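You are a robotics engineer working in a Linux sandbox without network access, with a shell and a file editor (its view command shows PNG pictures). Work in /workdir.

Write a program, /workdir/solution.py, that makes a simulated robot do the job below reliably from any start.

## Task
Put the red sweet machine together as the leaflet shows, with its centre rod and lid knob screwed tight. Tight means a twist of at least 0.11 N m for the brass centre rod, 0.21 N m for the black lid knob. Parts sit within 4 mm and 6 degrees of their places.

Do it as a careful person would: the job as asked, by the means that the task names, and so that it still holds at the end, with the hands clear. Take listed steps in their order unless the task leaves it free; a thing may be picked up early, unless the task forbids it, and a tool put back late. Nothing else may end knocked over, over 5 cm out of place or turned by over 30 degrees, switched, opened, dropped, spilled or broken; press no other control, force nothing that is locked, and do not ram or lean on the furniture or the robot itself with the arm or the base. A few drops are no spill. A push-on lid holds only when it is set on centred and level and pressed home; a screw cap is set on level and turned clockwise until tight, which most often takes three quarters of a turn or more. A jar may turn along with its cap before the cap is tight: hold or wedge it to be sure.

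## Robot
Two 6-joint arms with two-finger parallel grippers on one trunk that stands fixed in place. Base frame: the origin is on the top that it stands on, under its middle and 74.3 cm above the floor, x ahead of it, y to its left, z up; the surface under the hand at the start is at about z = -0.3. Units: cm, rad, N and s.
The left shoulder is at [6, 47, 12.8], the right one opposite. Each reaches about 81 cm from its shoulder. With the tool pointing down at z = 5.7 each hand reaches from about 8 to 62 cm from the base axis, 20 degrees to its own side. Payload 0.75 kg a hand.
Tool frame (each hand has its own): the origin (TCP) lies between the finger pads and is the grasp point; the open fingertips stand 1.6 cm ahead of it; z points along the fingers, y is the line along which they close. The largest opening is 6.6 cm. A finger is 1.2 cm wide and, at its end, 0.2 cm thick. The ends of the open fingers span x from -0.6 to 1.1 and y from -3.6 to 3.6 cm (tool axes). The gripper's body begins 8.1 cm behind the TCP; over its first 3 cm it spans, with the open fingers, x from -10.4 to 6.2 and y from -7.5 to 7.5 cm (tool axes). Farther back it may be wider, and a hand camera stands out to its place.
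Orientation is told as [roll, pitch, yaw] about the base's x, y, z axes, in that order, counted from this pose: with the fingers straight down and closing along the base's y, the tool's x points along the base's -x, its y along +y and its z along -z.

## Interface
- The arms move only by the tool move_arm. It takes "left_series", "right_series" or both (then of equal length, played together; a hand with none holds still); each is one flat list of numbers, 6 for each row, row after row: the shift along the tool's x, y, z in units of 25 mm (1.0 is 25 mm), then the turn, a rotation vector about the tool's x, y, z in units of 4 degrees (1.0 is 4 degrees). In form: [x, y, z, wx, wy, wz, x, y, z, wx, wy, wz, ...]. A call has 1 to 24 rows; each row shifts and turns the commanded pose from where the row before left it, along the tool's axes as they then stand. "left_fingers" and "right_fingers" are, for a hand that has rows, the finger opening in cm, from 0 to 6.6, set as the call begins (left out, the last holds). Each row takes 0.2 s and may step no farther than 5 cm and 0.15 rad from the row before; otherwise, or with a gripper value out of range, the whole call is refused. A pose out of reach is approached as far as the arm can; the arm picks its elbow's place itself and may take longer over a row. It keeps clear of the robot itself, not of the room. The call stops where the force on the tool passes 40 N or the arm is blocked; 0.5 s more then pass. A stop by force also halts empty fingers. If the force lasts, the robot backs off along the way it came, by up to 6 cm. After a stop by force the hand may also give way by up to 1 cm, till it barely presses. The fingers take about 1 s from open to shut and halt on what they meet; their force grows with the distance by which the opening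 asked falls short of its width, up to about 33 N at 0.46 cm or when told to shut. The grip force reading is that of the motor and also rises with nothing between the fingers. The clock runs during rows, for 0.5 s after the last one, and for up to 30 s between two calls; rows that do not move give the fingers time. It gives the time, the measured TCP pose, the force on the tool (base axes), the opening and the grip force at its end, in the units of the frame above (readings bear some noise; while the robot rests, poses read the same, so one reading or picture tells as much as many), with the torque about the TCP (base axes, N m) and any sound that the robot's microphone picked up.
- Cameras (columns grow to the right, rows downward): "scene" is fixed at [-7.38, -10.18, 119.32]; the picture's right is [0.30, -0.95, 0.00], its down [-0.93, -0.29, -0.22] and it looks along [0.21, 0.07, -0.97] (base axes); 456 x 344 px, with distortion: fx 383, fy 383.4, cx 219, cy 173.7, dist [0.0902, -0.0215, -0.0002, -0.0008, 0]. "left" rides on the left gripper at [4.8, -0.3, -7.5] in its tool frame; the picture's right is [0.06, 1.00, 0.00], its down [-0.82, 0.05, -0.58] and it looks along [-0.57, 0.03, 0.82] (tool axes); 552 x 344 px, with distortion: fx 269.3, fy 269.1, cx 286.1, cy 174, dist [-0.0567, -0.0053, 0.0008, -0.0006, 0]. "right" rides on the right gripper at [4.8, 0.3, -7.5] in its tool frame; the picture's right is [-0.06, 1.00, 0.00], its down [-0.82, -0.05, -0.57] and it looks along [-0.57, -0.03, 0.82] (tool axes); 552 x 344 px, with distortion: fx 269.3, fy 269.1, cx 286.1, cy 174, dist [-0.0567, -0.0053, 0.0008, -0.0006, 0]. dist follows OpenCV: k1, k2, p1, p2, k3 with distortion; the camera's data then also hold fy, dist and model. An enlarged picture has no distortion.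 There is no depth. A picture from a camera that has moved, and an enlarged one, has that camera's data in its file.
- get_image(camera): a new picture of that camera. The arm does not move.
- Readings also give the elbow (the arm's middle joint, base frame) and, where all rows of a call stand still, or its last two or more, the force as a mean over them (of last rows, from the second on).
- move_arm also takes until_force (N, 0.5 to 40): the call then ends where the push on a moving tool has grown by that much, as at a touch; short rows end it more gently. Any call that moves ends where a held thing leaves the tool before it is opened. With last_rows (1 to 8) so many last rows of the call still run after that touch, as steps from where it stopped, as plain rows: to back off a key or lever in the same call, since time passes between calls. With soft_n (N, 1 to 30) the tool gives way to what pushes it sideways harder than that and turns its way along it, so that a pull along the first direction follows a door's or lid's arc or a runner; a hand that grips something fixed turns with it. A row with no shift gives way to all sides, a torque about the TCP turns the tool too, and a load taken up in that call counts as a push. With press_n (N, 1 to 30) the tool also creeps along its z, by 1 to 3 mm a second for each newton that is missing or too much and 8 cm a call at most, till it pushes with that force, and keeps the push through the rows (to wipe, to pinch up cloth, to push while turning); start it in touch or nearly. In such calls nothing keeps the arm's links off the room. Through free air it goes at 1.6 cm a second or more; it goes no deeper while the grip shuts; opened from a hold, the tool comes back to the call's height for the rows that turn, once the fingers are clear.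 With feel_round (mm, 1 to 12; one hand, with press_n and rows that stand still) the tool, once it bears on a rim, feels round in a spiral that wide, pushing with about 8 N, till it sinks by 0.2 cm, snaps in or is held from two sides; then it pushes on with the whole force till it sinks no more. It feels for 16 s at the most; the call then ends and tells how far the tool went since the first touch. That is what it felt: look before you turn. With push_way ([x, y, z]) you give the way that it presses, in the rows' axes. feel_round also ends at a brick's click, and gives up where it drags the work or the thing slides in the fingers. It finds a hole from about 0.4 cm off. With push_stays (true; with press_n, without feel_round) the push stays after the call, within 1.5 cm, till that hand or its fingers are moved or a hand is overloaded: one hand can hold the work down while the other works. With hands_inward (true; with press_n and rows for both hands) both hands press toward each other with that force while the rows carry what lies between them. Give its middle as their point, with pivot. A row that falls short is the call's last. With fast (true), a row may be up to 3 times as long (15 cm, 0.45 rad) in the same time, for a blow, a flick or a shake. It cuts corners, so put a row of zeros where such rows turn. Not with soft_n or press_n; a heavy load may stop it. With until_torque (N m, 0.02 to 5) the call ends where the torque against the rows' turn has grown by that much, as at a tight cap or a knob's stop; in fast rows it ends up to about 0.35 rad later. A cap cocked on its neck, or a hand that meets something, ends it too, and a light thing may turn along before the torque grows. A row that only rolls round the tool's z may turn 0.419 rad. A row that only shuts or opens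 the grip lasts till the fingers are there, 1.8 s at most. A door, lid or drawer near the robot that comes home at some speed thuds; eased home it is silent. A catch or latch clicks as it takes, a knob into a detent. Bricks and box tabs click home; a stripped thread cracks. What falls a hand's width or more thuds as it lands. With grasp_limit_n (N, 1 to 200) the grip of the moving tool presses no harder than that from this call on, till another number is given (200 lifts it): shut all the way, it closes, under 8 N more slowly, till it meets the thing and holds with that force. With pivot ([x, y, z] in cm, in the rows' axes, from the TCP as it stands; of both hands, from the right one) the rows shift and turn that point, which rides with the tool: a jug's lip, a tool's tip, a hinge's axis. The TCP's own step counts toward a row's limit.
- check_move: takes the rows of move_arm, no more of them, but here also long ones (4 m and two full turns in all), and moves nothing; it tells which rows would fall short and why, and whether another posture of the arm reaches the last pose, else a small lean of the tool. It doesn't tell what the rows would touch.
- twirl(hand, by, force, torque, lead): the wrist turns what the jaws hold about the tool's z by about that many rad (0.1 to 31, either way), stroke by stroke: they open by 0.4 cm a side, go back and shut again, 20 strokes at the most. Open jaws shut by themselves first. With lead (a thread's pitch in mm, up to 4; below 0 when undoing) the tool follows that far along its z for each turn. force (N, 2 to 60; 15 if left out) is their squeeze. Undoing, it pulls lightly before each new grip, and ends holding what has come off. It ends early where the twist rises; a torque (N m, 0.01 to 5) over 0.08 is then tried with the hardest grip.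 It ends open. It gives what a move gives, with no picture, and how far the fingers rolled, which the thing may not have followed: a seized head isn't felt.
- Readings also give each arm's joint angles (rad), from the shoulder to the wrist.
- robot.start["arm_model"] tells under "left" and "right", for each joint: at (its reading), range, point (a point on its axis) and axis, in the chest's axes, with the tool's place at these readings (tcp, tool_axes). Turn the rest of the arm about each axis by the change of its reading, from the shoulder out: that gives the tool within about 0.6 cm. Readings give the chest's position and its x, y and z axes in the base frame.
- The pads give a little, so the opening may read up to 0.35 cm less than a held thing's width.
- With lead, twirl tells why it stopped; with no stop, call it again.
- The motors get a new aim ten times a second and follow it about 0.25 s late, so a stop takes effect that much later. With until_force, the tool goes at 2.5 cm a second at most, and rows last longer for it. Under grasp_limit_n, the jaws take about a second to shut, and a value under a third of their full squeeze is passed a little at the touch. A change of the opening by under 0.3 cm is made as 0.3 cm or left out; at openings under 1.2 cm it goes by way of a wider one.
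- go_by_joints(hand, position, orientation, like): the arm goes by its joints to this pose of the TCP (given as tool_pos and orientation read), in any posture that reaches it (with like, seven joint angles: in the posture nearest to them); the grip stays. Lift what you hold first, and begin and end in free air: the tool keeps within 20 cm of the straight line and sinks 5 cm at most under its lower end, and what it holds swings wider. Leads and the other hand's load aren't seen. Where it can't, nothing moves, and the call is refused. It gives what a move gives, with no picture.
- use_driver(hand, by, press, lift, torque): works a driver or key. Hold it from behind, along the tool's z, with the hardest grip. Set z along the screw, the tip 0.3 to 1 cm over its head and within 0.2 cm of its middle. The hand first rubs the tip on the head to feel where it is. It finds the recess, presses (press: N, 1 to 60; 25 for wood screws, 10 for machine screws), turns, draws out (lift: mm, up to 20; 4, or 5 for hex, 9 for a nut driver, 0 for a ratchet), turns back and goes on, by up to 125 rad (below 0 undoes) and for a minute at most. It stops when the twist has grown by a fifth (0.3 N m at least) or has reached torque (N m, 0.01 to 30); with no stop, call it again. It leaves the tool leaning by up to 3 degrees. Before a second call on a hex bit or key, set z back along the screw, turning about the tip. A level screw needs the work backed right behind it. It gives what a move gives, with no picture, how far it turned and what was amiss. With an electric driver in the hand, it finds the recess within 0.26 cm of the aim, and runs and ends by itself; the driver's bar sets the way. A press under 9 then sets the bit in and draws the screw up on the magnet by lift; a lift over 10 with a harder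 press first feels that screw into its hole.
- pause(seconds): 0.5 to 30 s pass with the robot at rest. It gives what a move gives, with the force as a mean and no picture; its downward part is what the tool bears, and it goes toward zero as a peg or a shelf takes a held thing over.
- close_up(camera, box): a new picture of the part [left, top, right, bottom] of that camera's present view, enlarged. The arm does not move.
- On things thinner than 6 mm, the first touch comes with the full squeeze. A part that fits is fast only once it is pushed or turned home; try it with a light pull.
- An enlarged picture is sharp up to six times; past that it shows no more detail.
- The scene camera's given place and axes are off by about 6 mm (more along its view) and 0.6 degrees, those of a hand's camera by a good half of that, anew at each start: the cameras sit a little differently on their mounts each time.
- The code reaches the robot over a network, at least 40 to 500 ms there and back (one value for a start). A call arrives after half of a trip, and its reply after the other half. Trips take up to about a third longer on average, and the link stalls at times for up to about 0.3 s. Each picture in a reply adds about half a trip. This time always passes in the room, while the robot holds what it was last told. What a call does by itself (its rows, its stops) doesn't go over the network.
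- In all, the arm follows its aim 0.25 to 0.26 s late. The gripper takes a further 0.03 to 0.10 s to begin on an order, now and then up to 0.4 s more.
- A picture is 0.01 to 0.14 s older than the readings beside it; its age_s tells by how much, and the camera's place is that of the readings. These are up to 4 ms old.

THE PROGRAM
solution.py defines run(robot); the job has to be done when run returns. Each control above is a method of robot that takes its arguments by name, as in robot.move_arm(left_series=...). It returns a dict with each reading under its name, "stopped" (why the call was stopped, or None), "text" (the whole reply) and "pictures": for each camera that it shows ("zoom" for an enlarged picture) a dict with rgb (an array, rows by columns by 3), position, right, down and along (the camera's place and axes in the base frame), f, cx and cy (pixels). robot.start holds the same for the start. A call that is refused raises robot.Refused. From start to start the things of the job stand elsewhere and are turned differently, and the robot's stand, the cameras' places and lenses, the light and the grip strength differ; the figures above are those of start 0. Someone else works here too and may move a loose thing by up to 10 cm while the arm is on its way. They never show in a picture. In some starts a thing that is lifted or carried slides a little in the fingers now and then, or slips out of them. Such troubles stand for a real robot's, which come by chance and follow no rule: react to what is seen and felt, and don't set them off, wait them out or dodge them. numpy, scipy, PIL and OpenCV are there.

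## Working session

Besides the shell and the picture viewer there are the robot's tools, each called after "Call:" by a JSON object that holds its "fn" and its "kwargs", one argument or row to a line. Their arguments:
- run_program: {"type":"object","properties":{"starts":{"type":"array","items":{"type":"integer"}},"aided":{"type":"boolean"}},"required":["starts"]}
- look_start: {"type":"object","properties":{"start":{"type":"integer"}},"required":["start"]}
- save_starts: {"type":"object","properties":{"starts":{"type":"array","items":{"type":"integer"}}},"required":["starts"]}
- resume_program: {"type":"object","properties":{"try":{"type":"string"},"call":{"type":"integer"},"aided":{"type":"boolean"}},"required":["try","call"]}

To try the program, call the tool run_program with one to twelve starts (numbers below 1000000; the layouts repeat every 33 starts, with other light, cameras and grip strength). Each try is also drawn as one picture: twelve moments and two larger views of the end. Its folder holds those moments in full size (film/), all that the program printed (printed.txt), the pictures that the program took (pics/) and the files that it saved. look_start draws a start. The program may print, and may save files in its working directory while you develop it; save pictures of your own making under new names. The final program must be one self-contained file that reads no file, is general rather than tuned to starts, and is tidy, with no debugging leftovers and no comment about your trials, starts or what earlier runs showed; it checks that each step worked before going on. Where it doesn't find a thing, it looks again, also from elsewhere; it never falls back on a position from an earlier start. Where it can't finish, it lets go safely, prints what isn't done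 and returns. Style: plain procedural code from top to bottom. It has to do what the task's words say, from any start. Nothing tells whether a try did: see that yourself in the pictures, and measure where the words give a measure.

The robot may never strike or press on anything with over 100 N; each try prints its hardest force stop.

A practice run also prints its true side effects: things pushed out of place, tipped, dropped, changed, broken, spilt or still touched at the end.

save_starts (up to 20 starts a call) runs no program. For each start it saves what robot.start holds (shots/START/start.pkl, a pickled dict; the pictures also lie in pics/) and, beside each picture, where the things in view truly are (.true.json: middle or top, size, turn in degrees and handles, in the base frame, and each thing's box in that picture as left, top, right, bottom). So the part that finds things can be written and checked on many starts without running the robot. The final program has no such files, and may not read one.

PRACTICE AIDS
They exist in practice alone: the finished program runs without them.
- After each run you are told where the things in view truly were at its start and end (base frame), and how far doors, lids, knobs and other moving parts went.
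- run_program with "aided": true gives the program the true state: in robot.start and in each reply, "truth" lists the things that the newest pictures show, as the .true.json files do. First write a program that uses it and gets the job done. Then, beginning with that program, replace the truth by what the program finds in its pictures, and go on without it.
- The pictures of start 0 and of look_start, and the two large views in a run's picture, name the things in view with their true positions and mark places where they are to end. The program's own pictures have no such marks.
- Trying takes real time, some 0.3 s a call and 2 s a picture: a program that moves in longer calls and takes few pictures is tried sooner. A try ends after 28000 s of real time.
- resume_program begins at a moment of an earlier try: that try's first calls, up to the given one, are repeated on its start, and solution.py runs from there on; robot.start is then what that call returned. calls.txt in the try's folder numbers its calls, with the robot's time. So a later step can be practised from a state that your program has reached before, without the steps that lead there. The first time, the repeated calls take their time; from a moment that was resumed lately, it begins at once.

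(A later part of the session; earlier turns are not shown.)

```bash
cd /workdir/dev; cat s6_find.py s8_screw.py s9_main.py
```

```text
# ---------------------------------------------------------------- finding things on the table

TABLE = (np.array([26, -4, 0]), 32, 56)  # an area: its middle and half sizes
RACKS = {"post": [shift(x, y, 0.6) for x in (-3.5, 3.5) for y in (-7.2, -0.5, 0.5, 7.2)],  # seats, for either turn of the rack
         "pane": [shift(0, y, 0.6) for y in (-7.7, -2.7, 2.7, 7.7)]}
LARGEST_FIRST = ("leaflet", "post rack", "post", "pane rack", "pane", "lid", "wheel", "rod", "coin plate", "stirrer", "knob")


def survey(robot, area, count):
    """Pictures from high above, count from each free hand, that show an area from several sides."""
    spots = lattice(*area[1:], 0, 3) + area[0] + (0, 0, 1)
    views, need = [], np.ones(len(spots))

    def shown(view):
        way = view["pose"][:3, 3] - spots
        return in_sight(view, spots) * np.clip((70 - np.linalg.norm(way, axis=1)) / 30, 0, 1) * (unit(way)[:, 2] > 0.5)

    def gain(option):
        _, view, share = option
        own_side = np.clip(0.6 + spots[:, 1] / SHOULDER[view["camera"]][1, 3], 0.2, 1)
        return share @ (need * own_side) * min([1] + [apart(view["pose"], old["pose"])[0] / 15 for old in views])

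    for hand in [hand for hand in HANDS if not ARM[hand]["held"]]:
        park(robot, OTHER[hand])
        postures = [q for spot in DICE.choice(spots, 80) for q, way in viewpoints(hand, spot, (32, 48), 50)
                    if unit(way)[2] > 0.6 and clearance(hand, q) > 4]
        options = [(q, view, shown(view)) for q in postures for view in [sight(hand, q)]]
        for _ in range(count if options else 0):
            travel(robot, hand, max(options, key=gain)[0])
            views.append(photograph(robot, hand, spots, 5))
            need *= 1 - 0.55 * shown(views[-1])
    return views


def red_heaps(views):
    """The two spots of the table over which the views show the most red, in a bulk like the body's."""
    spots = lattice(*TABLE[1:], 0, 1.5) + TABLE[0]
    bulk = np.array([(4.5 * np.cos(angle), 4.5 * np.sin(angle), z) for angle in circle(5) for z in (2, 6, 10)])
    points = (spots[:, None] + bulk).reshape(-1, 3)
    seen, red = np.zeros((2, len(points)))
    for view in views:
        shown = in_sight(view, points)
        columns, rows = project(view, points[shown]).astype(int).T
        colours = view["tone"][rows, columns]
        red[shown] += np.clip((colours[:, 0] / colours[:, 1:].max(1) - 1.2) / 0.15, 0, 1)
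        seen += shown
    score = red.reshape(len(spots), -1).sum(1) / (seen.reshape(len(spots), -1).sum(1) + 8)
    first = spots[score > 0.9 * score.max() - 1e-9]
    first = first[np.linalg.norm(first - spots[score.argmax()], axis=1) < 6].mean(0)
    return first, spots[np.argmax(score * (np.linalg.norm(spots - first, axis=1) > 15))]


def busy_blocks(views, area, fringe):
    """The middles of the 5 cm squares of an area that lie within fringe of where nearly all views show edges of no known thing."""
    spots = lattice(*area[1:], 0, 1) + area[0] + (0, 0, 0.8)
    seen, busy = np.zeros((2, len(spots)))
    for view in views:
        shown = in_sight(view, spots)
        columns, rows = project(view, spots[shown]).astype(int).T
        rough = np.linalg.norm(cv2.morphologyEx(view["tone"], cv2.MORPH_GRADIENT, np.ones((3, 3))), axis=2)
        plain = np.uint8(rough < max(11, 3 * np.median(np.r_[0, rough[rows, columns]])))
        busy[shown] += cv2.distanceTransform(plain, cv2.DIST_L2, 3)[rows, columns] < 0.9 * pixels_per_cm(view, spots[shown])
        seen += shown
    busy = np.uint8((busy > 0.7 * seen) & (free_space(spots, ("clutter",)) > 0.7))
    cores = cv2.erode(busy.reshape(2 * area[2] + 1, -1), np.ones((3, 3)), borderValue=0)
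    return 5 * np.unique(np.round(spots[cv2.dilate(cores, np.ones((2 * fringe + 1,) * 2)).ravel() > 0] / 5), axis=0)


def radius_of(kind, T):
    """How far a shape at pose T reaches out sideways from its middle."""
    return np.linalg.norm((apply(T, SKIN[kind]) - apply(T, middle_of(kind)))[:, :2], axis=1).max()


def stances(kind, rest, pitch):
    """A resting pose, centred on the origin and turned in steps that shift its rim by pitch."""
    step = pitch / radius_of(kind, rest)
    alike = 1 if rest[2, 2] < 0.99 else SEAT[kind][2] if kind in SEAT else 2
    yaws = np.arange(-0.6, 0.6, step) - np.pi / 2 if kind == "leaflet" else np.arange(0, 2 * np.pi / alike, step)
    return [turn(z=yaw) @ frame(apply(rest, middle_of(kind)) * (-1, -1, 0)) @ rest for yaw in yaws]


def table_guesses(name, views, area, rests):
    """(score, pose) of the best match in each part of the area that may hold the thing."""
    kind, found = kind_of(name), []
    pitch, fringe = (1.0, 3) if BOUNDS[kind][1] > 8 else (0.5, 0)
    poses = [T for rest in rests for T in stances(kind, rest, 1.8 * pitch)]
    for block in lattice(10, 30, 0, 5) + (62, 0, 0) if kind == "leaflet" else busy_blocks(views, area, fringe):
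        spots = lattice(3, 3, 0, pitch) + block + (0, 0, 1.1)
        spots = spots[free_space(spots, ("clutter",)) > 1]
        if len(spots):
            clearest = sorted(views, key=lambda view: -in_sight(view, spots).sum() * pixels_per_cm(view, block))[:5]
            found.append(match(name, [frame(block) @ T for T in poses], (spots - block) * (1, 1, 0), clearest, 1.3 * pitch))
    return found


def seat_guesses(name, views, seats):
    """(score, pose) for each of the seats that no like part is known to fill."""
    filled = [pose_of(other) for other, thing in THING.items() if thing["kind"] == kind_of(name) and thing["pose"] is not None]
    return [(match(name, [T], lattice(0.8, 0.8, 0, 0.4), views, 0.7)[0], T) for T in seats
            if all(apart(T, other)[0] > 2 for other in filled)]


def likeliest(kind, found, count):
    """The best of these (score, pose) that lie apart from each other."""
    kept = []
    for score, T in sorted(found, key=lambda guess: -guess[0]):
        if all(np.linalg.norm(apply(T, middle_of(kind)) - apply(other, middle_of(kind))) > 0.9 + 2 * (kind not in RACKS) for _, other in kept):
            kept.append((score, T))
    return kept[:count]


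def guesses(name, views, area):
    """The poses at which the views seem to show a thing, the likeliest first."""
    kind, last = kind_of(name), THING[name].get("last")
    rack, content = THING.get(kind + " rack", {}).get("pose"), kind.removesuffix(" rack")
    found = []
    if last is not None and kind in SEAT:
        found += seat_guesses(name, views, [pose_of("body") @ nearest_goal(kind, place, last) for place in places(kind)])
    if rack is not None:
        found += seat_guesses(name, views, [rack @ seat for seat in RACKS[kind]])
    if last is not None or kind not in RACKS:
        found += table_guesses(name, views, area, RESTING[kind][:1] if last is None else RESTING[kind])
    if content != kind:
        def filling(T):
            scores = [score for score, _ in seat_guesses(content + " 1", views, [T @ seat for seat in RACKS[content]])]
            return sum(sorted(scores)[-4:]) / 4

        found = [(score + filling(T), T) for score, T in likeliest(kind, found, 10)]
    return likeliest(kind, found, 3)


def confirm(robot, name, T):
    """Look closely, from two sides, whether a thing is near the pose T. If so, note where it is."""
    kind = kind_of(name)
    points, middle = apply(T, SKIN[kind]), frame(apply(T, middle_of(kind)))
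    hand, views = free_hand(middle[:3, 3]), []
    park(robot, OTHER[hand])
    for _ in range(2):
        go_and_see(robot, hand, points, (22, 36 + BOUNDS[kind][1]), from_new_side(views, points, 0.8))
        views.append(photograph(robot, hand, points, 2))
    swung = [middle @ turn(z=rim / radius_of(kind, T)) @ inv(middle) @ T for rim in np.linspace(-2.1, 2.1, 15) * (1, 0.2)[kind in RACKS]]
    T = fit_resting(name, swung, views)["pose"]
    fits = [fit_one_view(name, T, view) for view in views]
    if min(fit["share"] for fit in fits) > 0.45 and sum(fit["share"] for fit in fits) > 1.1:
        THING[name].update(pose=T, lost=False)
    return not THING[name]["lost"]


def find_machine(robot):
    mark, views = landmark()[0], []
    for slack in (2, 12, 12, 16, 16):
        hand = free_hand(pose_of("body")[:3, 3] + DICE.uniform(-20, 20, 3))
        park(robot, OTHER[hand])
        go_and_see(robot, hand, deck_points(), (24 + slack / 2, 45), from_new_side(views, deck_points(), 0.8), (mark,))
        views.append(sight(hand))
        if machine_view(robot, hand, mark, slack):
            THING["body"]["lost"] = False
            return
    raise Trouble("the machine can't be found")


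def lost_things():
    """Forget where the lost things were, and name them. A rack and its parts are lost together."""
    for kind in RACKS:
        loose = [thing for thing in THING.values() if thing["kind"] in (kind, kind + " rack") and not thing.get("fitted")]
        if any(thing.get("lost") for thing in loose):
            for thing in loose:
                thing["lost"] = True
    lost = [name for name, thing in THING.items() if thing.get("lost")]
    for name in lost:
        if THING[name]["pose"] is not None:
            THING[name].update(last=pose_of(name), pose=None)
    return lost


def find_lost_things(robot, views=None):
    """Search for lost things: in these views or where they last were, and then all over the table."""
    if THING["body"].get("lost"):
        find_machine(robot)
    area = next(((np.round(points_of(name).mean(0) * (1, 1, 0)), 20, 20) for name, thing in THING.items()
                 if thing.get("lost") and thing["pose"] is not None), TABLE)
    THING["clutter"]["pose"] = np.eye(4)
    for _ in range(3):
        lost = lost_things()
        if lost:
            views = views or survey(robot, area, 7 if area is TABLE else 3)
            lost = [name for name in lost if not any(confirm(robot, name, T) for _, T in guesses(name, views, area))]
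            views, area = None, TABLE
    THING["clutter"]["pose"] = None
    if lost:
        raise Trouble(f"the {lost[0]} can't be found")


def find_body(robot):
    """Find the body by its colour, and calibrate one arm on it. Returns that arm."""
    views = [make_view(camera, picture) for camera, picture in robot.start["pictures"].items()]
    for count in (0, 3, 3):
        for hand in HANDS:
            park(robot, hand)
        views += [photograph(robot, "scene")] + (survey(robot, TABLE, count) if count else [])
        for spot in red_heaps(views):
            THING["body"]["pose"] = frame(spot)
            if calibrate(robot, free_hand(spot)):
                return free_hand(spot)
            THING["body"]["pose"] = None
            SIGHTINGS.clear()
    raise Trouble("the body can't be found")


def find_front(views):
    """The deck looks alike from four sides; the base plate, the rails and the tray tell which is the front."""
    turns = [pose_of("body") @ turn(z=angle) for angle in circle(4)]
    THING["body"]["kind"] = "front"
    scores = [match("body", [T], lattice(0.2, 0.2, 0, 0.2), views, 0.6)[0] for T in turns]
    THING["body"].update(kind="body", pose=turns[np.argmax(scores)])


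def get_bearings(robot):
    THING.update({"room": dict(kind="room", pose=np.eye(4)), "body": dict(kind="body", pose=None),
                  "clutter": dict(kind="clutter", pose=np.eye(4)), "tall clutter": dict(kind="clutter", pose=shift(58, 0, 13))})
    if not calibrate(robot, OTHER[find_body(robot)]):
        raise Trouble("one of the cameras can't make out the body")
    views = survey(robot, TABLE, 7)
    find_front(views)
    for kind in LARGEST_FIRST:
        for name in [f"{kind} {number}" for number in (1, 2, 3, 4)] if kind in RACKS else [kind]:
            THING[name] = dict(kind=kind, pose=None, lost=True)
    find_lost_things(robot, views)
    del THING["tall clutter"]


# ---------------------------------------------------------------- screwing

PITCH, THREAD_TURN = 0.125, 24.5
TWIST = {"rod": 0.11, "knob": 0.21}  # N m at which each is tight
PRESS = {"rod": 2.5, "knob": 5}  # N that keep the thread engaged and the machine from turning along
WRIST_DRAG = 0.05  # N m that the wrist reads when it turns freely


def stroke_angles(hand, name, grasp):
    """The widest clockwise sweep about the part's axis that the hand can make with this grasp."""
    sweeps, before = [[]], None
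    for angle in np.arange(0, -4 * np.pi, -0.1):
        T = THING[name]["pose"] @ turn(z=angle) @ grasp["pose"]
        q = joints(hand, T)
        fine = strain(hand, [T, shift(z=0.5) @ T]) < 0.8 and squeeze(hand, [shift(z=-0.2) @ T], grasp["opening"], name, 0) < np.inf
        if not fine or before is None or np.abs(q - before).max() > 0.5:
            sweeps.append([])
        if fine:
            sweeps[-1].append(angle)
        before = q
    return np.array(max(sweeps, key=len))


def plan_strokes(name):
    """The hand, the grasp, the sweep and the angle at which to come in and go out."""
    best, least = None, np.inf
    for grasp in sorted({g["tilt"]: g for g in GRASPS[kind_of(name)]}.values(), key=lambda g: abs(g["tilt"])):
        grasp = dict(grasp, pose=shift(z=0.4) @ grasp["pose"])  # the fingers creep down as they press and turn
        for hand in HANDS if abs(grasp["tilt"]) / 20 < least - 0.5 else ():
            angles = stroke_angles(hand, name, grasp)
            doors = [(abs(angle - angles.mean()), angle) for angle in angles
                     if reach(hand, THING[name]["pose"] @ turn(z=angle) @ grasp["pose"] @ shift(z=-grasp["away"])) is not None]
            cost = abs(grasp["tilt"]) / 20 + 30 / max(len(angles), 1)
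            if doors and len(angles) > 6 and cost < least:
                best, least = (hand, grasp, angles, min(doors)[1]), cost
    if best is None:
        raise Trouble(f"no hand can turn the {name}")
    return best


def screw_tight(robot, name):
    """Turn a part clockwise, stroke by stroke, till it holds its twist at once in each new grip."""
    hand, grasp, angles, door = plan_strokes(name)
    thing, needed = THING[name], TWIST[kind_of(name)]
    thing.setdefault("turned", 0.0)

    def at(angle):
        return thing["pose"] @ turn(z=angle) @ grasp["pose"]

    def sweep(start, end):
        path = [joints(hand, at(angle)) for angle in np.linspace(start, end, int(abs(end - start) / 0.11) + 2)]
        if any(q is None for q in path):
            raise Trouble(f"the {name} is out of reach")
        return path

    def resists(torque):
        return torque > needed * (0.5 if thing["turned"] > 0.75 * THREAD_TURN else 1)

    def tighten(angle, finest):
        """One stroke, which ends soon after the part resists. Returns the angle reached and the highest twist."""
        torques = [0]
        while angle > angles[-1] + 0.05 and sum(map(resists, torques)) < 3 and torques[-1] < 1.3 * needed:
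            step = min(np.clip(THREAD_TURN - 3 - thing["turned"], finest, 0.9), angle - angles[-1])
            step = min(step, 0.1) if resists(torques[-1]) else step
            reply = follow(robot, hand, sweep(angle, angle - step), PRESS[kind_of(name)])
            torques.append(reply[hand + "_wrist_torque"][2] - WRIST_DRAG)
            thing["pose"] = thing["pose"] @ shift(z=-PITCH * step / (2 * np.pi) * (thing["turned"] < THREAD_TURN))
            angle, thing["turned"] = angle - step, thing["turned"] + step
            if not grips(hand, grasp):
                return angle, 0
        return angle, max(torques)

    park(robot, OTHER[hand])
    close_in(robot, hand, name, dict(grasp, pose=turn(z=door) @ grasp["pose"]))
    angle, held, limit = door, [], thing["turned"] + 1.6 * THREAD_TURN
    while sum(torque > 1.15 * needed for torque in held[1:]) < 2 and len(held) < 7 and thing["turned"] < limit:
        start = angles[0] if not held or angle < angles[-1] + 1 else angle - 0.15
        follow(robot, hand, sweep(angle, start))
        settle(robot, hand, at(start))
        set_fingers(robot, hand, 0, 5)
        angle, torque = tighten(start, 0.1 if held else 0.2)
        held = held * int(start - angle < 0.85) + [torque] if resists(torque) else []
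        follow(robot, hand, [ARM[hand]["q"]] * 3, **{hand + "_fingers": grasp["opening"]})
    follow(robot, hand, sweep(angle, door))
    glide(robot, hand, at(door) @ shift(z=-grasp["away"]), pace=0.7)
    if len(held) < 3 or max(held) < needed:
        raise Trouble(f"the {name} doesn't get tight")
    print(f"The {name} held a twist of {max(held):.2f} N m.")
    inspect(robot, hand, name, upright(0, 0, 0, SEAT[kind_of(name)][0] - THREAD))
    return True


# ---------------------------------------------------------------- the job

def get_clear(robot, hand):
    """Draw the hand out of a tight spot: upward with a part, backward without."""
    arm, T = ARM[hand], tool(hand)
    if not arm["held"] and "grasp" in arm and arm["width"] < arm["grasp"]["width"] + 0.5:
        follow(robot, hand, [arm["q"]] * 4, **{hand + "_fingers": arm["grasp"]["opening"]})
    for distance in range(14):
        pose = shift(z=distance) @ T if arm["held"] else T @ shift(z=-distance)
        q = joints(hand, pose)
        if q is None:
            break
        if clearance(hand, q) > 0.8:
            glide(robot, hand, pose, pace=0.5)
            break
    park(robot, hand)


def persist(robot, step, *details):
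    """Repeat a step till it is done. After a mishap, get the hands clear and look for what has gone astray."""
    mishap = None
    for _ in range(10):
        try:
            if mishap:
                for hand in HANDS:
                    get_clear(robot, hand)
                find_lost_things(robot)
                mishap = None
            if step(robot, *details):
                return
        except Trouble as trouble:
            print("Trying again:", trouble)
            mishap = trouble
    raise mishap or Trouble("a part gets no nearer to its place")


def let_go(robot):
    for hand, arm in ARM.items():
        try:
            get_clear(robot, hand)
            name = arm["held"]
            if name:
                spots = [THING[name]["home"]] + free_spots(name)
                best = cheapest([(strain(hand, pick_poses(kind_of(name), spot, arm["grasp"])), spot) for spot in spots],
                                lambda spot: pick_room(name, spot, hand, arm["grasp"]))
                if best:
                    set_down(robot, hand, best[1])
        except Trouble as trouble:
            print(f"The {hand} hand isn't clear:", trouble)


def run(robot):
    wake(robot)
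    to_do = list(SEAT)
    try:
        get_bearings(robot)
        while to_do:
            kind = to_do[0]
            for place in sorted(places(kind), key=lambda place: -min(map(cost_of, ways_to_place(kind, place)), default=0)):
                persist(robot, advance, kind, place)
            if kind in TWIST:
                persist(robot, screw_tight, kind)
            to_do.pop(0)
        print("The sweet machine is assembled.")
    except Trouble as trouble:
        print(f"Stopped because {trouble}. Not done: {', '.join(to_do)}.")
    let_go(robot)
```

```bash
cd /workdir/dev; cat s4_vision.py s5_calib.py
```

```text
# ---------------------------------------------------------------- pictures, and fitting shapes to their edges

def camera_pose(picture):
    axes = np.array([picture["right"], picture["down"], picture["along"]]).T
    return frame(picture["position"], Rotation.from_matrix(axes).as_matrix())


def lens_of(picture):
    return dict(focal=np.array([picture["f"], picture.get("fy", picture["f"])]), centre=np.array([picture["cx"], picture["cy"]]),
                dist=np.array(picture.get("dist", np.zeros(5)), float), size=np.array(picture["rgb"].shape[1::-1]))


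def sight(camera, q=None):
    """A camera's lens, its pose and the arms that may block it, now or with its arm in posture q."""
    balls = [arm_balls(hand, q, OPEN) if hand == camera and q is not None else arm_balls(hand) for hand in HANDS]
    centres, radii = np.vstack([b[0] for b in balls]), np.concatenate([b[1] for b in balls])
    pose = SCENE["pose"] if camera == "scene" else tool(camera, q) @ ARM[camera]["eye"]
    beyond = np.linalg.norm(centres - pose[:3, 3], axis=1) > radii + 1.5
    lens = SCENE["lens"] if camera == "scene" else ARM[camera]["lens"]
    return dict(lens, camera=camera, pose=pose, blocks=(apply(inv(pose), centres[beyond]), radii[beyond] + 0.2))


def make_view(camera, picture):
    tone = cv2.GaussianBlur(16 * np.sqrt(picture["rgb"].astype(np.float32) + 4), (0, 0), 0.8)
    return dict(sight(camera), **lens_of(picture), tone=tone)


def project(view, points):
    local = apply(inv(view["pose"]), points)
    flat = local[..., :2] / np.maximum(local[..., 2:], 1e-3)
    if view["dist"].any():
        k1, k2, p1, p2, _ = view["dist"]
        square = np.minimum((flat ** 2).sum(-1, keepdims=True), 2.5)
        flat = flat * (1 + k1 * square + k2 * square ** 2 + 2 * np.clip(flat, -2, 2) @ [[p2], [p1]]) + square * (p2, p1)
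    return flat * view["focal"] + view["centre"]


def photograph(robot, camera, points=None, margin=1.0):
    """A picture, enlarged on these points if any are given."""
    if points is None:
        return make_view(camera, take_readings(robot.get_image(camera=camera))["pictures"][camera])
    whole = sight(camera)
    pixels = project(whole, points)
    inside = in_picture(whole, pixels)
    if not inside.any():
        return photograph(robot, camera)
    rim = margin * whole["focal"] / np.linalg.norm(points[inside] - whole["pose"][:3, 3], axis=1).mean()
    low, high = pixels[inside].min(0) - rim, pixels[inside].max(0) + rim
    half = np.maximum((high - low) / 2, whole["size"] / 12)
    corners = np.clip([(low + high) / 2 - half, (low + high) / 2 + half], 0, whole["size"])
    reply = robot.close_up(camera=camera, box=[int(value) for value in corners.ravel()])
    return make_view(camera, take_readings(reply)["pictures"]["zoom"])


def in_picture(view, pixels):
    return ((pixels > 3) & (pixels < view["size"] - 4)).all(-1)


def stroke(a, b, pitch=0.5, radius=0.0):
    """Edge samples along a line: rows of point, direction and the signed radius of a rod whose contour is meant."""
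    a, b = np.array(a, float), np.array(b, float)
    count = int(np.linalg.norm(b - a) / pitch) + 2
    points = a + (b - a) * (np.arange(count)[:, None] + 0.75) / (count + 0.5)
    return np.hstack([points, np.tile(np.r_[unit(b - a), radius], (count, 1))])


def contours(a, b, radius):
    return np.vstack([stroke(a, b, 0.4, side * radius) for side in (-1, 1)])


def outline(corners, z, pitch=0.5):
    return np.vstack([stroke((*corners[i - 1], z), (*corners[i], z), pitch) for i in range(len(corners))])


def rectangle(half_x, half_y, z, x=0.0, y=0.0, pitch=0.5):
    return outline([(x + i * half_x, y + j * half_y) for i, j in CORNERS], z, pitch)


def uprights(corners, bottom, top, pitch=0.5):
    return np.vstack([stroke((x, y, bottom), (x, y, top), pitch) for x, y in corners])


def cage(half_x, half_y, bottom, top, pitch=0.5):
    return np.vstack([rectangle(half_x, half_y, bottom, pitch=pitch), rectangle(half_x, half_y, top, pitch=pitch),
                      uprights(np.multiply(CORNERS, (half_x, half_y)), bottom, top, pitch)])


def ring(radius, z, x=0.0, y=0.0):
    a = circle(int(16 + 10 * radius))
    return np.c_[x + radius * np.cos(a), y + radius * np.sin(a), z + 0 * a, -np.sin(a), np.cos(a), 0 * a, 0 * a]


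def moved_edges(T, edges):
    return np.hstack([apply(T, edges[:, :3]), edges[:, 3:6] @ T[:3, :3].T, edges[:, 6:]])


def all_round(edges, count):
    return np.vstack([moved_edges(turn(z=angle), edges) for angle in circle(count)])


POST_PROFILE = [apply(turn(z=angle), (x, y, 0))[:2] for angle in circle(4)
                for x, y in ((0.8, -0.25), (0.4, -0.25), (0.4, 0.25), (0.8, 0.25), (0.8, 0.8))]
YELLOW_BAR_TOPS = (0.8, PANE_HEIGHT - 0.2)
EDGES = {
    "body": [rectangle(6.7, 6.7, DECK, pitch=0.8), rectangle(3.9, 3.9, DECK, pitch=0.7), ring(0.3, SPINDLE_TOP),
             all_round(rectangle(0.83, 0.83, DECK, SOCKET, SOCKET), 4), uprights(np.multiply(CORNERS, 6.7), 2, DECK, 1)],
    "front": [rectangle(7.8, 9.5, z, y=-1.7, pitch=1) for z in (0, 1.2)]
             + [rectangle(3, 2, 3, y=-8.8), uprights([(-3.6, -7.9), (3.6, -7.9)], 5, 9.45)],
    "coin plate": [cage(2.95, 0.29, 0, 5.5, 0.4)],
    "wheel": [ring(3.75, 1), ring(3.75, 0), ring(1.19, 2.4), ring(0.55, 2.4), all_round(ring(1, 1, 2.5), 3)],
    "stirrer": [ring(1.19, 1.4), ring(0.55, 1.4), ring(1.19, 0), all_round(contours((1.2, 0, 0.25), (3.3, 0, 0.25), 0.26), 4)],
    "rod": [ring(1.08, 0), ring(1.08, 1.5), ring(0.98, 5.5), ring(0.98, 8.3), ring(0.3, 12)],
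    "post": [outline(POST_PROFILE, POST_LENGTH), outline(POST_PROFILE, 0), uprights(np.multiply(CORNERS, 0.8), 0, POST_LENGTH),
             all_round(uprights([(0.8, -0.25), (0.8, 0.25)], 0, POST_LENGTH, 1), 4)],
    "pane": [cage(4.75, 0.15, 0, PANE_HEIGHT)] + [cage(4.15, 0.16, top - 0.6, top) for top in YELLOW_BAR_TOPS],
    "lid": [cage(6.6, 6.6, 0, 1.2, 0.7), ring(1.8, 2.8), ring(0.68, 2.8)],
    "knob": [ring(1.56, 1.75), ring(1.56, 0.05)],
    "post rack": [cage(6, 10, 0, 2, 1)],
    "pane rack": [cage(6.2, 10, 0, 2.6, 1)],
    "leaflet": [moved_edges(shift(0, -2.2, 13.4) @ turn(x=np.pi / 3), rectangle(21, 15.1, 0, pitch=1.5))],
}
EDGES = {kind: np.vstack(edges + [contours((x, y, z - half), (x, y, z + half), radius)
                                  for x, y, z, radius, _, half, is_round in SHAPE[kind] if is_round])
         for kind, edges in EDGES.items()}


def hidden_by(kind, T, points, eye, grow):
    """Which points a shape, grown by that much, hides from the eye."""
    solids, back = SHAPE[kind], inv(T)
    origin = apply(back, eye) - solids[:, :3]
    ray = ((points - eye) @ back[:3, :3].T)[:, None] + 1e-9
    half = solids[:, 3:6] + grow
    first, second = (-half - origin) / ray, (half - origin) / ray
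    enter, leave = np.minimum(first, second).max(2), np.maximum(first, second).min(2)
    a, b = (ray[..., :2] ** 2).sum(2), (ray[..., :2] * origin[:, :2]).sum(2)
    spread = np.sqrt(np.maximum(b * b - a * ((origin[:, :2] ** 2).sum(1) - half[:, 0] ** 2), 0))
    enter = np.where(solids[:, 6], np.maximum(enter, (-b - spread) / a), enter)
    leave = np.where(solids[:, 6], np.minimum(leave, (-b + spread) / a), leave)
    return (np.maximum(enter, 0) < np.minimum(leave, 1)).any(1)


def in_sight(view, points, ignore=()):
    """Which points lie in the picture with no arm or opaque thing in front of them."""
    seen = in_picture(view, project(view, points))
    local = apply(inv(view["pose"]), points[seen])
    centres, radii = view["blocks"]
    along = unit(local) @ centres.T
    near = (centres ** 2).sum(1) - along ** 2 < radii ** 2
    seen[seen] = ~(near & (along > 0) & (along < np.linalg.norm(local, axis=1)[:, None] + 0.2)).any(1)
    eye = view["pose"][:3, 3]
    rays = unit(points[seen] - eye)
    for name, thing in THING.items() if len(rays) else ():
        kind = thing["kind"]
        if name not in ignore and kind not in ("pane", "clutter") and thing["pose"] is not None:
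            T, (middle, radius) = pose_of(name), BOUNDS[kind]
            way = apply(T, middle) - eye
            if way @ way - max((rays @ way).max(), 0) ** 2 < radius ** 2:
                seen[seen] = ~hidden_by(kind, T, points[seen], eye, 0.05)
    return seen


def facing_edges(kind, T, eye):
    """The edges and contours of a shape at pose T that the shape itself doesn't hide from the eye."""
    edges = moved_edges(T, EDGES[kind])
    points, ways, radii = edges[:, :3], edges[:, 3:6], edges[:, 6:]
    side = np.cross(ways, eye - points)
    distance = np.linalg.norm(side, axis=1, keepdims=True)
    across = distance[:, 0] > np.maximum(0.14 * np.linalg.norm(eye - points, axis=1), np.abs(radii[:, 0]))
    sine = np.clip(radii / (distance + 1e-9), -1, 1)
    points += radii * (np.sqrt(1 - sine ** 2) * unit(side) + sine * np.cross(unit(side), ways))
    seen_through = (kind == "pane") & np.isin(EDGES[kind][:, 2], YELLOW_BAR_TOPS)  # a bar's outline is its far upper edge
    return edges[across & (hidden_by(kind, T, points, eye, -0.01) == seen_through)]


def visible_edges(view, name, T):
    """Points, pixels and picture normals of the edges of a thing at pose T that this view shows."""
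    edges = facing_edges(kind_of(name), T, view["pose"][:3, 3])
    edges = edges[in_sight(view, edges[:, :3], (name,))]
    pixels = project(view, edges[:, :3])
    along = unit(project(view, edges[:, :3] + 0.01 * edges[:, 3:6]) - pixels)
    return edges[:, :3], pixels, along[:, ::-1] * (-1, 1)


def pixels_per_cm(view, point):
    return view["focal"][0] / np.maximum(apply(inv(view["pose"]), point)[..., 2], 3)


def nearest_edges(view, pixels, normals, span):
    """Along each normal: the offset of the likeliest edge within span pixels, and whether there is one."""
    offsets = np.arange(-span - 1, span + 1.01, 0.5)
    grid = (pixels[:, None] + normals[:, None] * offsets[:, None]).astype(np.float32)
    profile = cv2.remap(view["tone"], grid[..., 0], grid[..., 1], cv2.INTER_LINEAR, borderMode=cv2.BORDER_REPLICATE)
    slope = np.linalg.norm(profile[:, 2:] - profile[:, :-2], axis=2)
    before, here, after, offsets = slope[:, :-2], slope[:, 1:-1], slope[:, 2:], offsets[2:-2]
    merit = np.minimum(here, 10 + 0.1 * here) * np.exp(-0.85 * (offsets / span) ** 2)
    merit *= (here >= before) & (here > after) & (here > 3)
    best = (np.arange(len(pixels)), merit.argmax(1))
    fine = (after - before)[best] / np.maximum((2 * here - before - after)[best], 1e-6)
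    return offsets[best[1]] + 0.25 * np.clip(fine, -1, 1), merit[best] > 0


def refine(name, T, views, spread, about=None, span=0.4):
    """Fit a thing's pose to the edges in the views.

    spread: how far it may plausibly shift and turn, in the frame about (by default level, at its middle).
    Returns the pose, the share and the number of its visible edge samples that fit, and the fit's information matrix.
    """
    centre = apply(T, middle_of(kind_of(name)))
    about = frame(centre) if about is None else about
    prior = np.diag(1 / np.maximum(spread, 1e-5) ** 2)
    change, start = np.zeros(6), inv(about) @ T
    for width in span * np.array([1, 0.7, 0.45, 0.3, 0.2, 0.15]):
        rows, misses, scales, total = [np.zeros((0, 6))], [[]], [[]], 0
        for view in views:
            points, pixels, normals = visible_edges(view, name, T)
            if len(points):
                search = max(width * pixels_per_cm(view, centre), 2.5)
                offsets, found = nearest_edges(view, pixels, normals, search)
                local = apply(inv(view["pose"]), points)
                pull = np.c_[normals, -(normals * local[:, :2]).sum(1) / local[:, 2]] * view["focal"][0] / local[:, 2:]
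                pull = pull @ (inv(about) @ view["pose"])[:3, :3].T
                rows.append(np.c_[pull, np.cross(apply(inv(about), points) - change[:3], pull)][found])
                misses.append(offsets[found])
                scales.append(np.full(found.sum(), max(search / 4, 0.02 * pixels_per_cm(view, centre))))
                total += len(points)
        rows, misses, scales = np.vstack(rows), np.concatenate(misses), np.concatenate(scales)
        step = np.zeros(6)
        for blur in (2, 1.5, 1, 1, 1):
            weights = 0.3 / ((blur * scales) ** 2 + (misses - rows @ step) ** 2)
            information = rows.T @ (rows * weights[:, None])
            step = np.linalg.solve(information + prior, rows.T @ (weights * misses) - prior @ change)
        change += step
        T = about @ twist(change) @ start
    count = int((np.abs(misses - rows @ step) < 1.6 * scales).sum())
    return dict(pose=T, share=count / max(total, 1), count=count, information=information)


def refine_around(name, T, views, spread, about=None):
    """Refine from T and from a little aside of it, since a fit may cling to a neighbouring edge."""
    starts = [T] + [shift(0.22 * np.cos(angle), 0.22 * np.sin(angle)) @ T for angle in circle(5)]
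    fits = [refine(name, start, views, spread, about, 0.25) for start in starts]
    return max(fits, key=lambda fit: fit["share"] + 0.05 * (fit is fits[0]))


def edge_maps(view, radius):
    """For eight directions: how clearly, in per cent, an edge passes within radius pixels, less the clutter around."""
    radius = min((1, 2, 3, 4, 6, 8, 12), key=lambda step: abs(step - radius))
    if ("maps", radius) not in view:
        tone = view["tone"] if radius < 3 else cv2.GaussianBlur(view["tone"], (0, 0), 1.0)
        dx, dy = cv2.Sobel(tone, -1, 1, 0, scale=1 / 8), cv2.Sobel(tone, -1, 0, 1, scale=1 / 8)
        slopes = [np.linalg.norm(dx * float(np.cos(a)) + dy * float(np.sin(a)), axis=2) for a in circle(16)[:8]]
        disc = cv2.getStructuringElement(cv2.MORPH_ELLIPSE, (2 * radius - 1,) * 2)
        maps = []
        for i in range(8):
            clear = np.maximum(slopes[i] - slopes[i - 4] - 0.7, 0)
            near = cv2.GaussianBlur(cv2.dilate(clear / (clear + 3), disc), (0, 0), 0.5 * radius)
            maps.append(near - 0.7 * cv2.blur(near, (8 * radius + 5,) * 2))
        view["maps", radius] = np.round(100 * np.array(maps)).astype(np.int8)
    return view["maps", radius]


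def match(name, poses, shifts, views, pitch):
    """Of these poses, each tried with all shifts: the one whose edges the views show best, and its score."""
    best = (-1, poses[0])
    squares = (shifts ** 2).sum(1)
    for T in poses:
        score, count = np.zeros(len(shifts)), 0.2 * len(views) * len(EDGES[kind_of(name)])
        for view in views:
            points, _, normals = visible_edges(view, name, T)
            if len(points):
                maps = edge_maps(view, 0.5 * pitch * pixels_per_cm(view, points.mean(0)))
                ways = np.round(np.arctan2(normals[:, 1], normals[:, 0]) * 8 / np.pi).astype(int) % 8
                pixels = np.clip(project(view, points + shifts[:, None]) + 0.5, 0, view["size"] - 1).astype(int)
                score += (maps[ways, pixels[..., 1], pixels[..., 0]] * in_picture(view, pixels)).sum(1)
                count += len(points)
        score *= (1 - 0.2 * squares / (squares.max() + 0.1)) / (100 * count)
        if score.max() > best[0]:
            best = (score.max(), frame(shifts[score.argmax()]) @ T)
    return best


def fit_resting(name, poses, views):
    """Fit a thing that rests within a centimetre of one of these poses."""
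    lean = 0.04 if kind_of(name) in ("post", "pane", "coin plate") else 0.004
    T = match(name, poses, lattice(1.05, 1.05, 0, 0.15), views, 0.25)[1]
    return refine(name, T, views, (0.5, 0.5, 0.1, lean, lean, 0.1), span=0.3)


def fit_one_view(name, T, view):
    """Let a fitted pose take up the small errors of one view."""
    return refine_around(name, T, [view], (0.15, 0.15, 0.05, 0.004, 0.004, 0.01))


def viewpoints(hand, target, distances, count=1500):
    """Postures in which the hand's camera has the target in the part of its picture that the fingers leave free."""
    eye, found = ARM[hand]["eye"], []
    for _ in range(count):
        yaw, tilt, roll, right, down = DICE.uniform((-np.pi, -1.3, -0.4, -0.5, -0.38), (np.pi, 0.4, 0.4, 0.5, -0.1))
        T = turn(z=yaw) @ turn(y=tilt) @ turn(x=roll) @ DOWN
        way = (T @ eye)[:3, :3] @ unit(np.array([right, down, 1])) * DICE.uniform(*distances)
        q = reach(hand, frame(target - way - (T @ eye)[:3, 3]) @ T, 0.05)
        if q is not None and q[4] > 0.4 and abs(q[3]) < 1.7:
            found.append((q, -way))
    return found


def from_new_side(views, points, steepness):
    """A preference for near viewpoints of that steepness that see the points from another side than these views do."""
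    sides = [unit(view["pose"][:3, 3] - points.mean(0)) for view in views]
    return lambda way: (2 * abs(unit(way)[2] - steepness) + np.linalg.norm(way) / 30
                        + sum(2.5 * max(0, unit(way) @ side - 0.4) for side in sides))


def go_and_see(robot, hand, points, distances, preference, ignore=()):
    """Bring the hand's camera to where it sees the points. preference rates the vector from them to the camera."""
    def blocked(q):
        if clearance(hand, q, OPEN) < 3:
            return np.inf
        return 4 * (1 - in_sight(sight(hand, q), points[::len(points) // 60 + 1], ignore).mean())

    options = [(preference(way) + 0.08 * np.abs(q - ARM[hand]["q"]).max(), q)
               for q, way in viewpoints(hand, points.mean(0), distances)]
    for _ in range(5):
        best = cheapest(options, blocked)
        stops = best and route(hand, best[1])
        if stops or not best:
            break
        options = [option for option in options if np.abs(option[1] - best[1])[:3].max() > 0.3]
    if not stops:
        raise Trouble(f"the {hand} camera finds no place to look from")
    travel(robot, hand, best[1], stops)
    if ARM[hand]["width"] < OPEN - 0.4:
        set_fingers(robot, hand, OPEN, 1)


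# ---------------------------------------------------------------- calibrating the arms and cameras on the body

SIGHTINGS = []  # hand, joint readings, the deck's pose in the camera, and the weight of that pose
NOMINAL = np.r_[np.zeros(14), 0.5, np.zeros(3)]
PLAY = np.array([0.018, 0.004, 0.014, 0.04, 0.04, 0.04] + [0.35] * 3 + [0.005] * 3 + [0.2, 0.2, 0.6] + [0.006] * 3)


def wake(robot):
    start = robot.start
    for hand in HANDS:
        ARM[hand] = dict(held=None, anchored=False, trail=[], way=np.zeros(6), trim=np.zeros(6), drag=np.ones(6),
                         lens=lens_of(start["pictures"][hand]))
    take_readings(start)
    for hand, arm in ARM.items():
        arm["command"] = arm["q"]
        arm["mount"] = inv(SHOULDER[hand] @ chain(arm["q"])[0]) @ camera_pose(start["pictures"][hand])
        set_calibration(hand, NOMINAL)
    SCENE.update(lens=lens_of(start["pictures"]["scene"]), pose=shift(z=NOMINAL[14]) @ camera_pose(start["pictures"]["scene"]))


def upright(x, y, yaw, z=0.0):
    return shift(x, y, z) @ turn(z=yaw)


def landmark():
    """The part by which the machine is made out, and the height of its flat top."""
    return ("lid", 1.2) if THING.get("lid", {}).get("fitted") else ("body", DECK)


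def fit_machine(view, slack, swing):
    """The landmark's pose as one view shows it, sought within slack and swing of where it should be. None if unclear."""
    name, top = landmark()
    T, jump = pose_of(name), np.eye(4)
    if slack:
        pitch = max(0.35, slack / 18)
        poses = [T @ shift(z=z) @ turn(z=yaw) for yaw, z, _ in lattice(swing, 0.05 * (slack > 2), 0, 0.05) * (1, 20, 0)]
        jump = match(name, poses, lattice(slack, slack, 0, pitch), [view], 1.4 * pitch)[1] @ inv(T)
        view = dict(view, pose=inv(jump) @ view["pose"])  # moving the camera instead keeps the machine's parts together
        T = refine(name, T, [view], [1] * 3 + [0.05] * 3, T @ shift(z=top), 0.7)["pose"]
    fit = refine(name, T, [view], [0.5] * 3 + [0.02] * 3 if slack else (0.2, 0.2, 0.1, 0.003, 0.003, 0.01), T @ shift(z=top), 0.33)
    return dict(fit, pose=jump @ fit["pose"]) if fit["share"] > 0.6 and fit["count"] > 40 else None


def note_sighting(hand, view, fit):
    covariance = np.linalg.inv(fit["information"] + 1e-3 * np.eye(6)) + np.diag([0.03] * 3 + [0.0017] * 3) ** 2
    weight = np.linalg.cholesky(np.linalg.inv(covariance)).T
    SIGHTINGS.append((hand, ARM[hand]["q"], inv(view["pose"]) @ fit["pose"] @ shift(z=DECK), weight))


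def solve_calibration():
    """Fit both arms' errors and the body's place to all sightings. Returns how far each sighting is off, in sigmas."""
    def misses(values):
        rows = []
        for hand, errors in zip(HANDS, values[:36].reshape(2, 18)):
            set_calibration(hand, NOMINAL + PLAY * errors)
        for hand, q, seen, weight in SIGHTINGS:
            off = inv(tool(hand, q) @ ARM[hand]["eye"] @ seen) @ upright(*values[36:], DECK)
            rows.append(weight @ np.r_[off[:3, 3], off[2, 1], off[0, 2], off[1, 0]])
        return np.array(rows)

    def costs(values):
        rows = misses(values)
        return np.r_[(rows / (1 + (rows ** 2).sum(1, keepdims=True) / 25) ** 0.3).ravel(), values[:36],
                     0.01 * (values[36:] - guess[36:])]

    stand = (*pose_of("body")[:2, 3], yaw_of(pose_of("body")))
    guess = np.concatenate([(ARM[hand]["calibration"] - NOMINAL) / PLAY for hand in HANDS] + [stand])
    values = least_squares(costs, guess, x_scale="jac", max_nfev=25, ftol=1e-5).x
    move_body(upright(*values[36:]))
    return np.sqrt((misses(values) ** 2).mean(1))


def move_body(T):
    """Put the body at T, with all that has been fitted to it."""
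    change = T @ inv(THING["body"]["pose"])
    for name, thing in THING.items():
        if name == "body" or thing.get("fitted"):
            thing["pose"] = change @ thing["pose"]


def deck_points():
    name, top = landmark()
    return apply(pose_of(name), lattice(6, 6, 0, 3) + (0, 0, top + 0.1))


def machine_view(robot, hand, name, slack=2):
    """An enlarged picture of a part, its camera placed by what that camera sees of the machine. None if that is unclear.

    Where the machine is plainly seen to have been pushed aside, by slack at most, its pose follows.
    """
    mark, top = landmark()
    wide = photograph(robot, hand, points_of(mark), max(1.5, 0.8 * slack))
    fit = fit_machine(wide, 0, 0)
    if slack and (not fit or fit["share"] < 0.7):
        wider = fit_machine(wide, slack, 0.4 if slack < 5 else 0.75)
        if wider and wider["share"] > 0.72 and wider["count"] > max(70, 1.1 * fit["count"] if fit else 0):
            fit = wider
    if not fit:
        return None
    seen, old = fit["pose"] @ shift(z=top), pose_of(mark) @ shift(z=top)
    distance, angle = apart(seen, old)
    if slack and (distance > 0.35 or angle > 0.025) and fit["share"] > 0.72 and fit["count"] > 70:
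        move_body(upright(*seen[:2, 3], yaw_of(seen)) @ inv(upright(*old[:2, 3], yaw_of(old))) @ pose_of("body"))
    view = wide if name == mark else photograph(robot, hand, points_of(name), 2)
    return dict(view, pose=pose_of(mark) @ inv(fit["pose"]) @ view["pose"])


def calibrate(robot, hand, wanted=8):
    """Look at the body from postures that differ as much as can be, and fit the arm's errors to what is seen.

    Returns whether the body was made out often enough.
    """
    def merit(q):
        if not good:
            return unit(sight(hand, q)["pose"][:3, 3] - deck_points().mean(0))[2]
        return min(np.linalg.norm((q - old) * (2, 1.5, 1.5, 1, 1, 0.5)) for old in tried)

    tried, good = [], 0
    park(robot, OTHER[hand])
    while good < wanted and len(tried) < 3 * good + 5:
        slack = (4.5, 4.5, 3, 1.5, 0.7)[min(good, 4)] if SIGHTINGS else 9
        options = viewpoints(hand, deck_points().mean(0), (20 if good else 28, 42), 2500)
        postures = sorted((q for q, way in options if unit(way)[2] > 0.55), key=merit, reverse=True)
        tried.append(next((q for q in postures if clearance(hand, q) > 4.5
                           and in_sight(sight(hand, q), deck_points(), ("body",)).mean() > 0.9), PARKED))
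        travel(robot, hand, tried[-1])
        view = photograph(robot, hand, deck_points(), 1.5 + slack)
        fit = fit_machine(view, slack, 0.03 * slack if SIGHTINGS else np.pi / 4)
        if fit and fit["count"] > 100:
            note_sighting(hand, view, fit)
            good = sum(off < 3 for off, sighting in zip(solve_calibration(), SIGHTINGS) if sighting[0] == hand)
    return good >= wanted - 2
```

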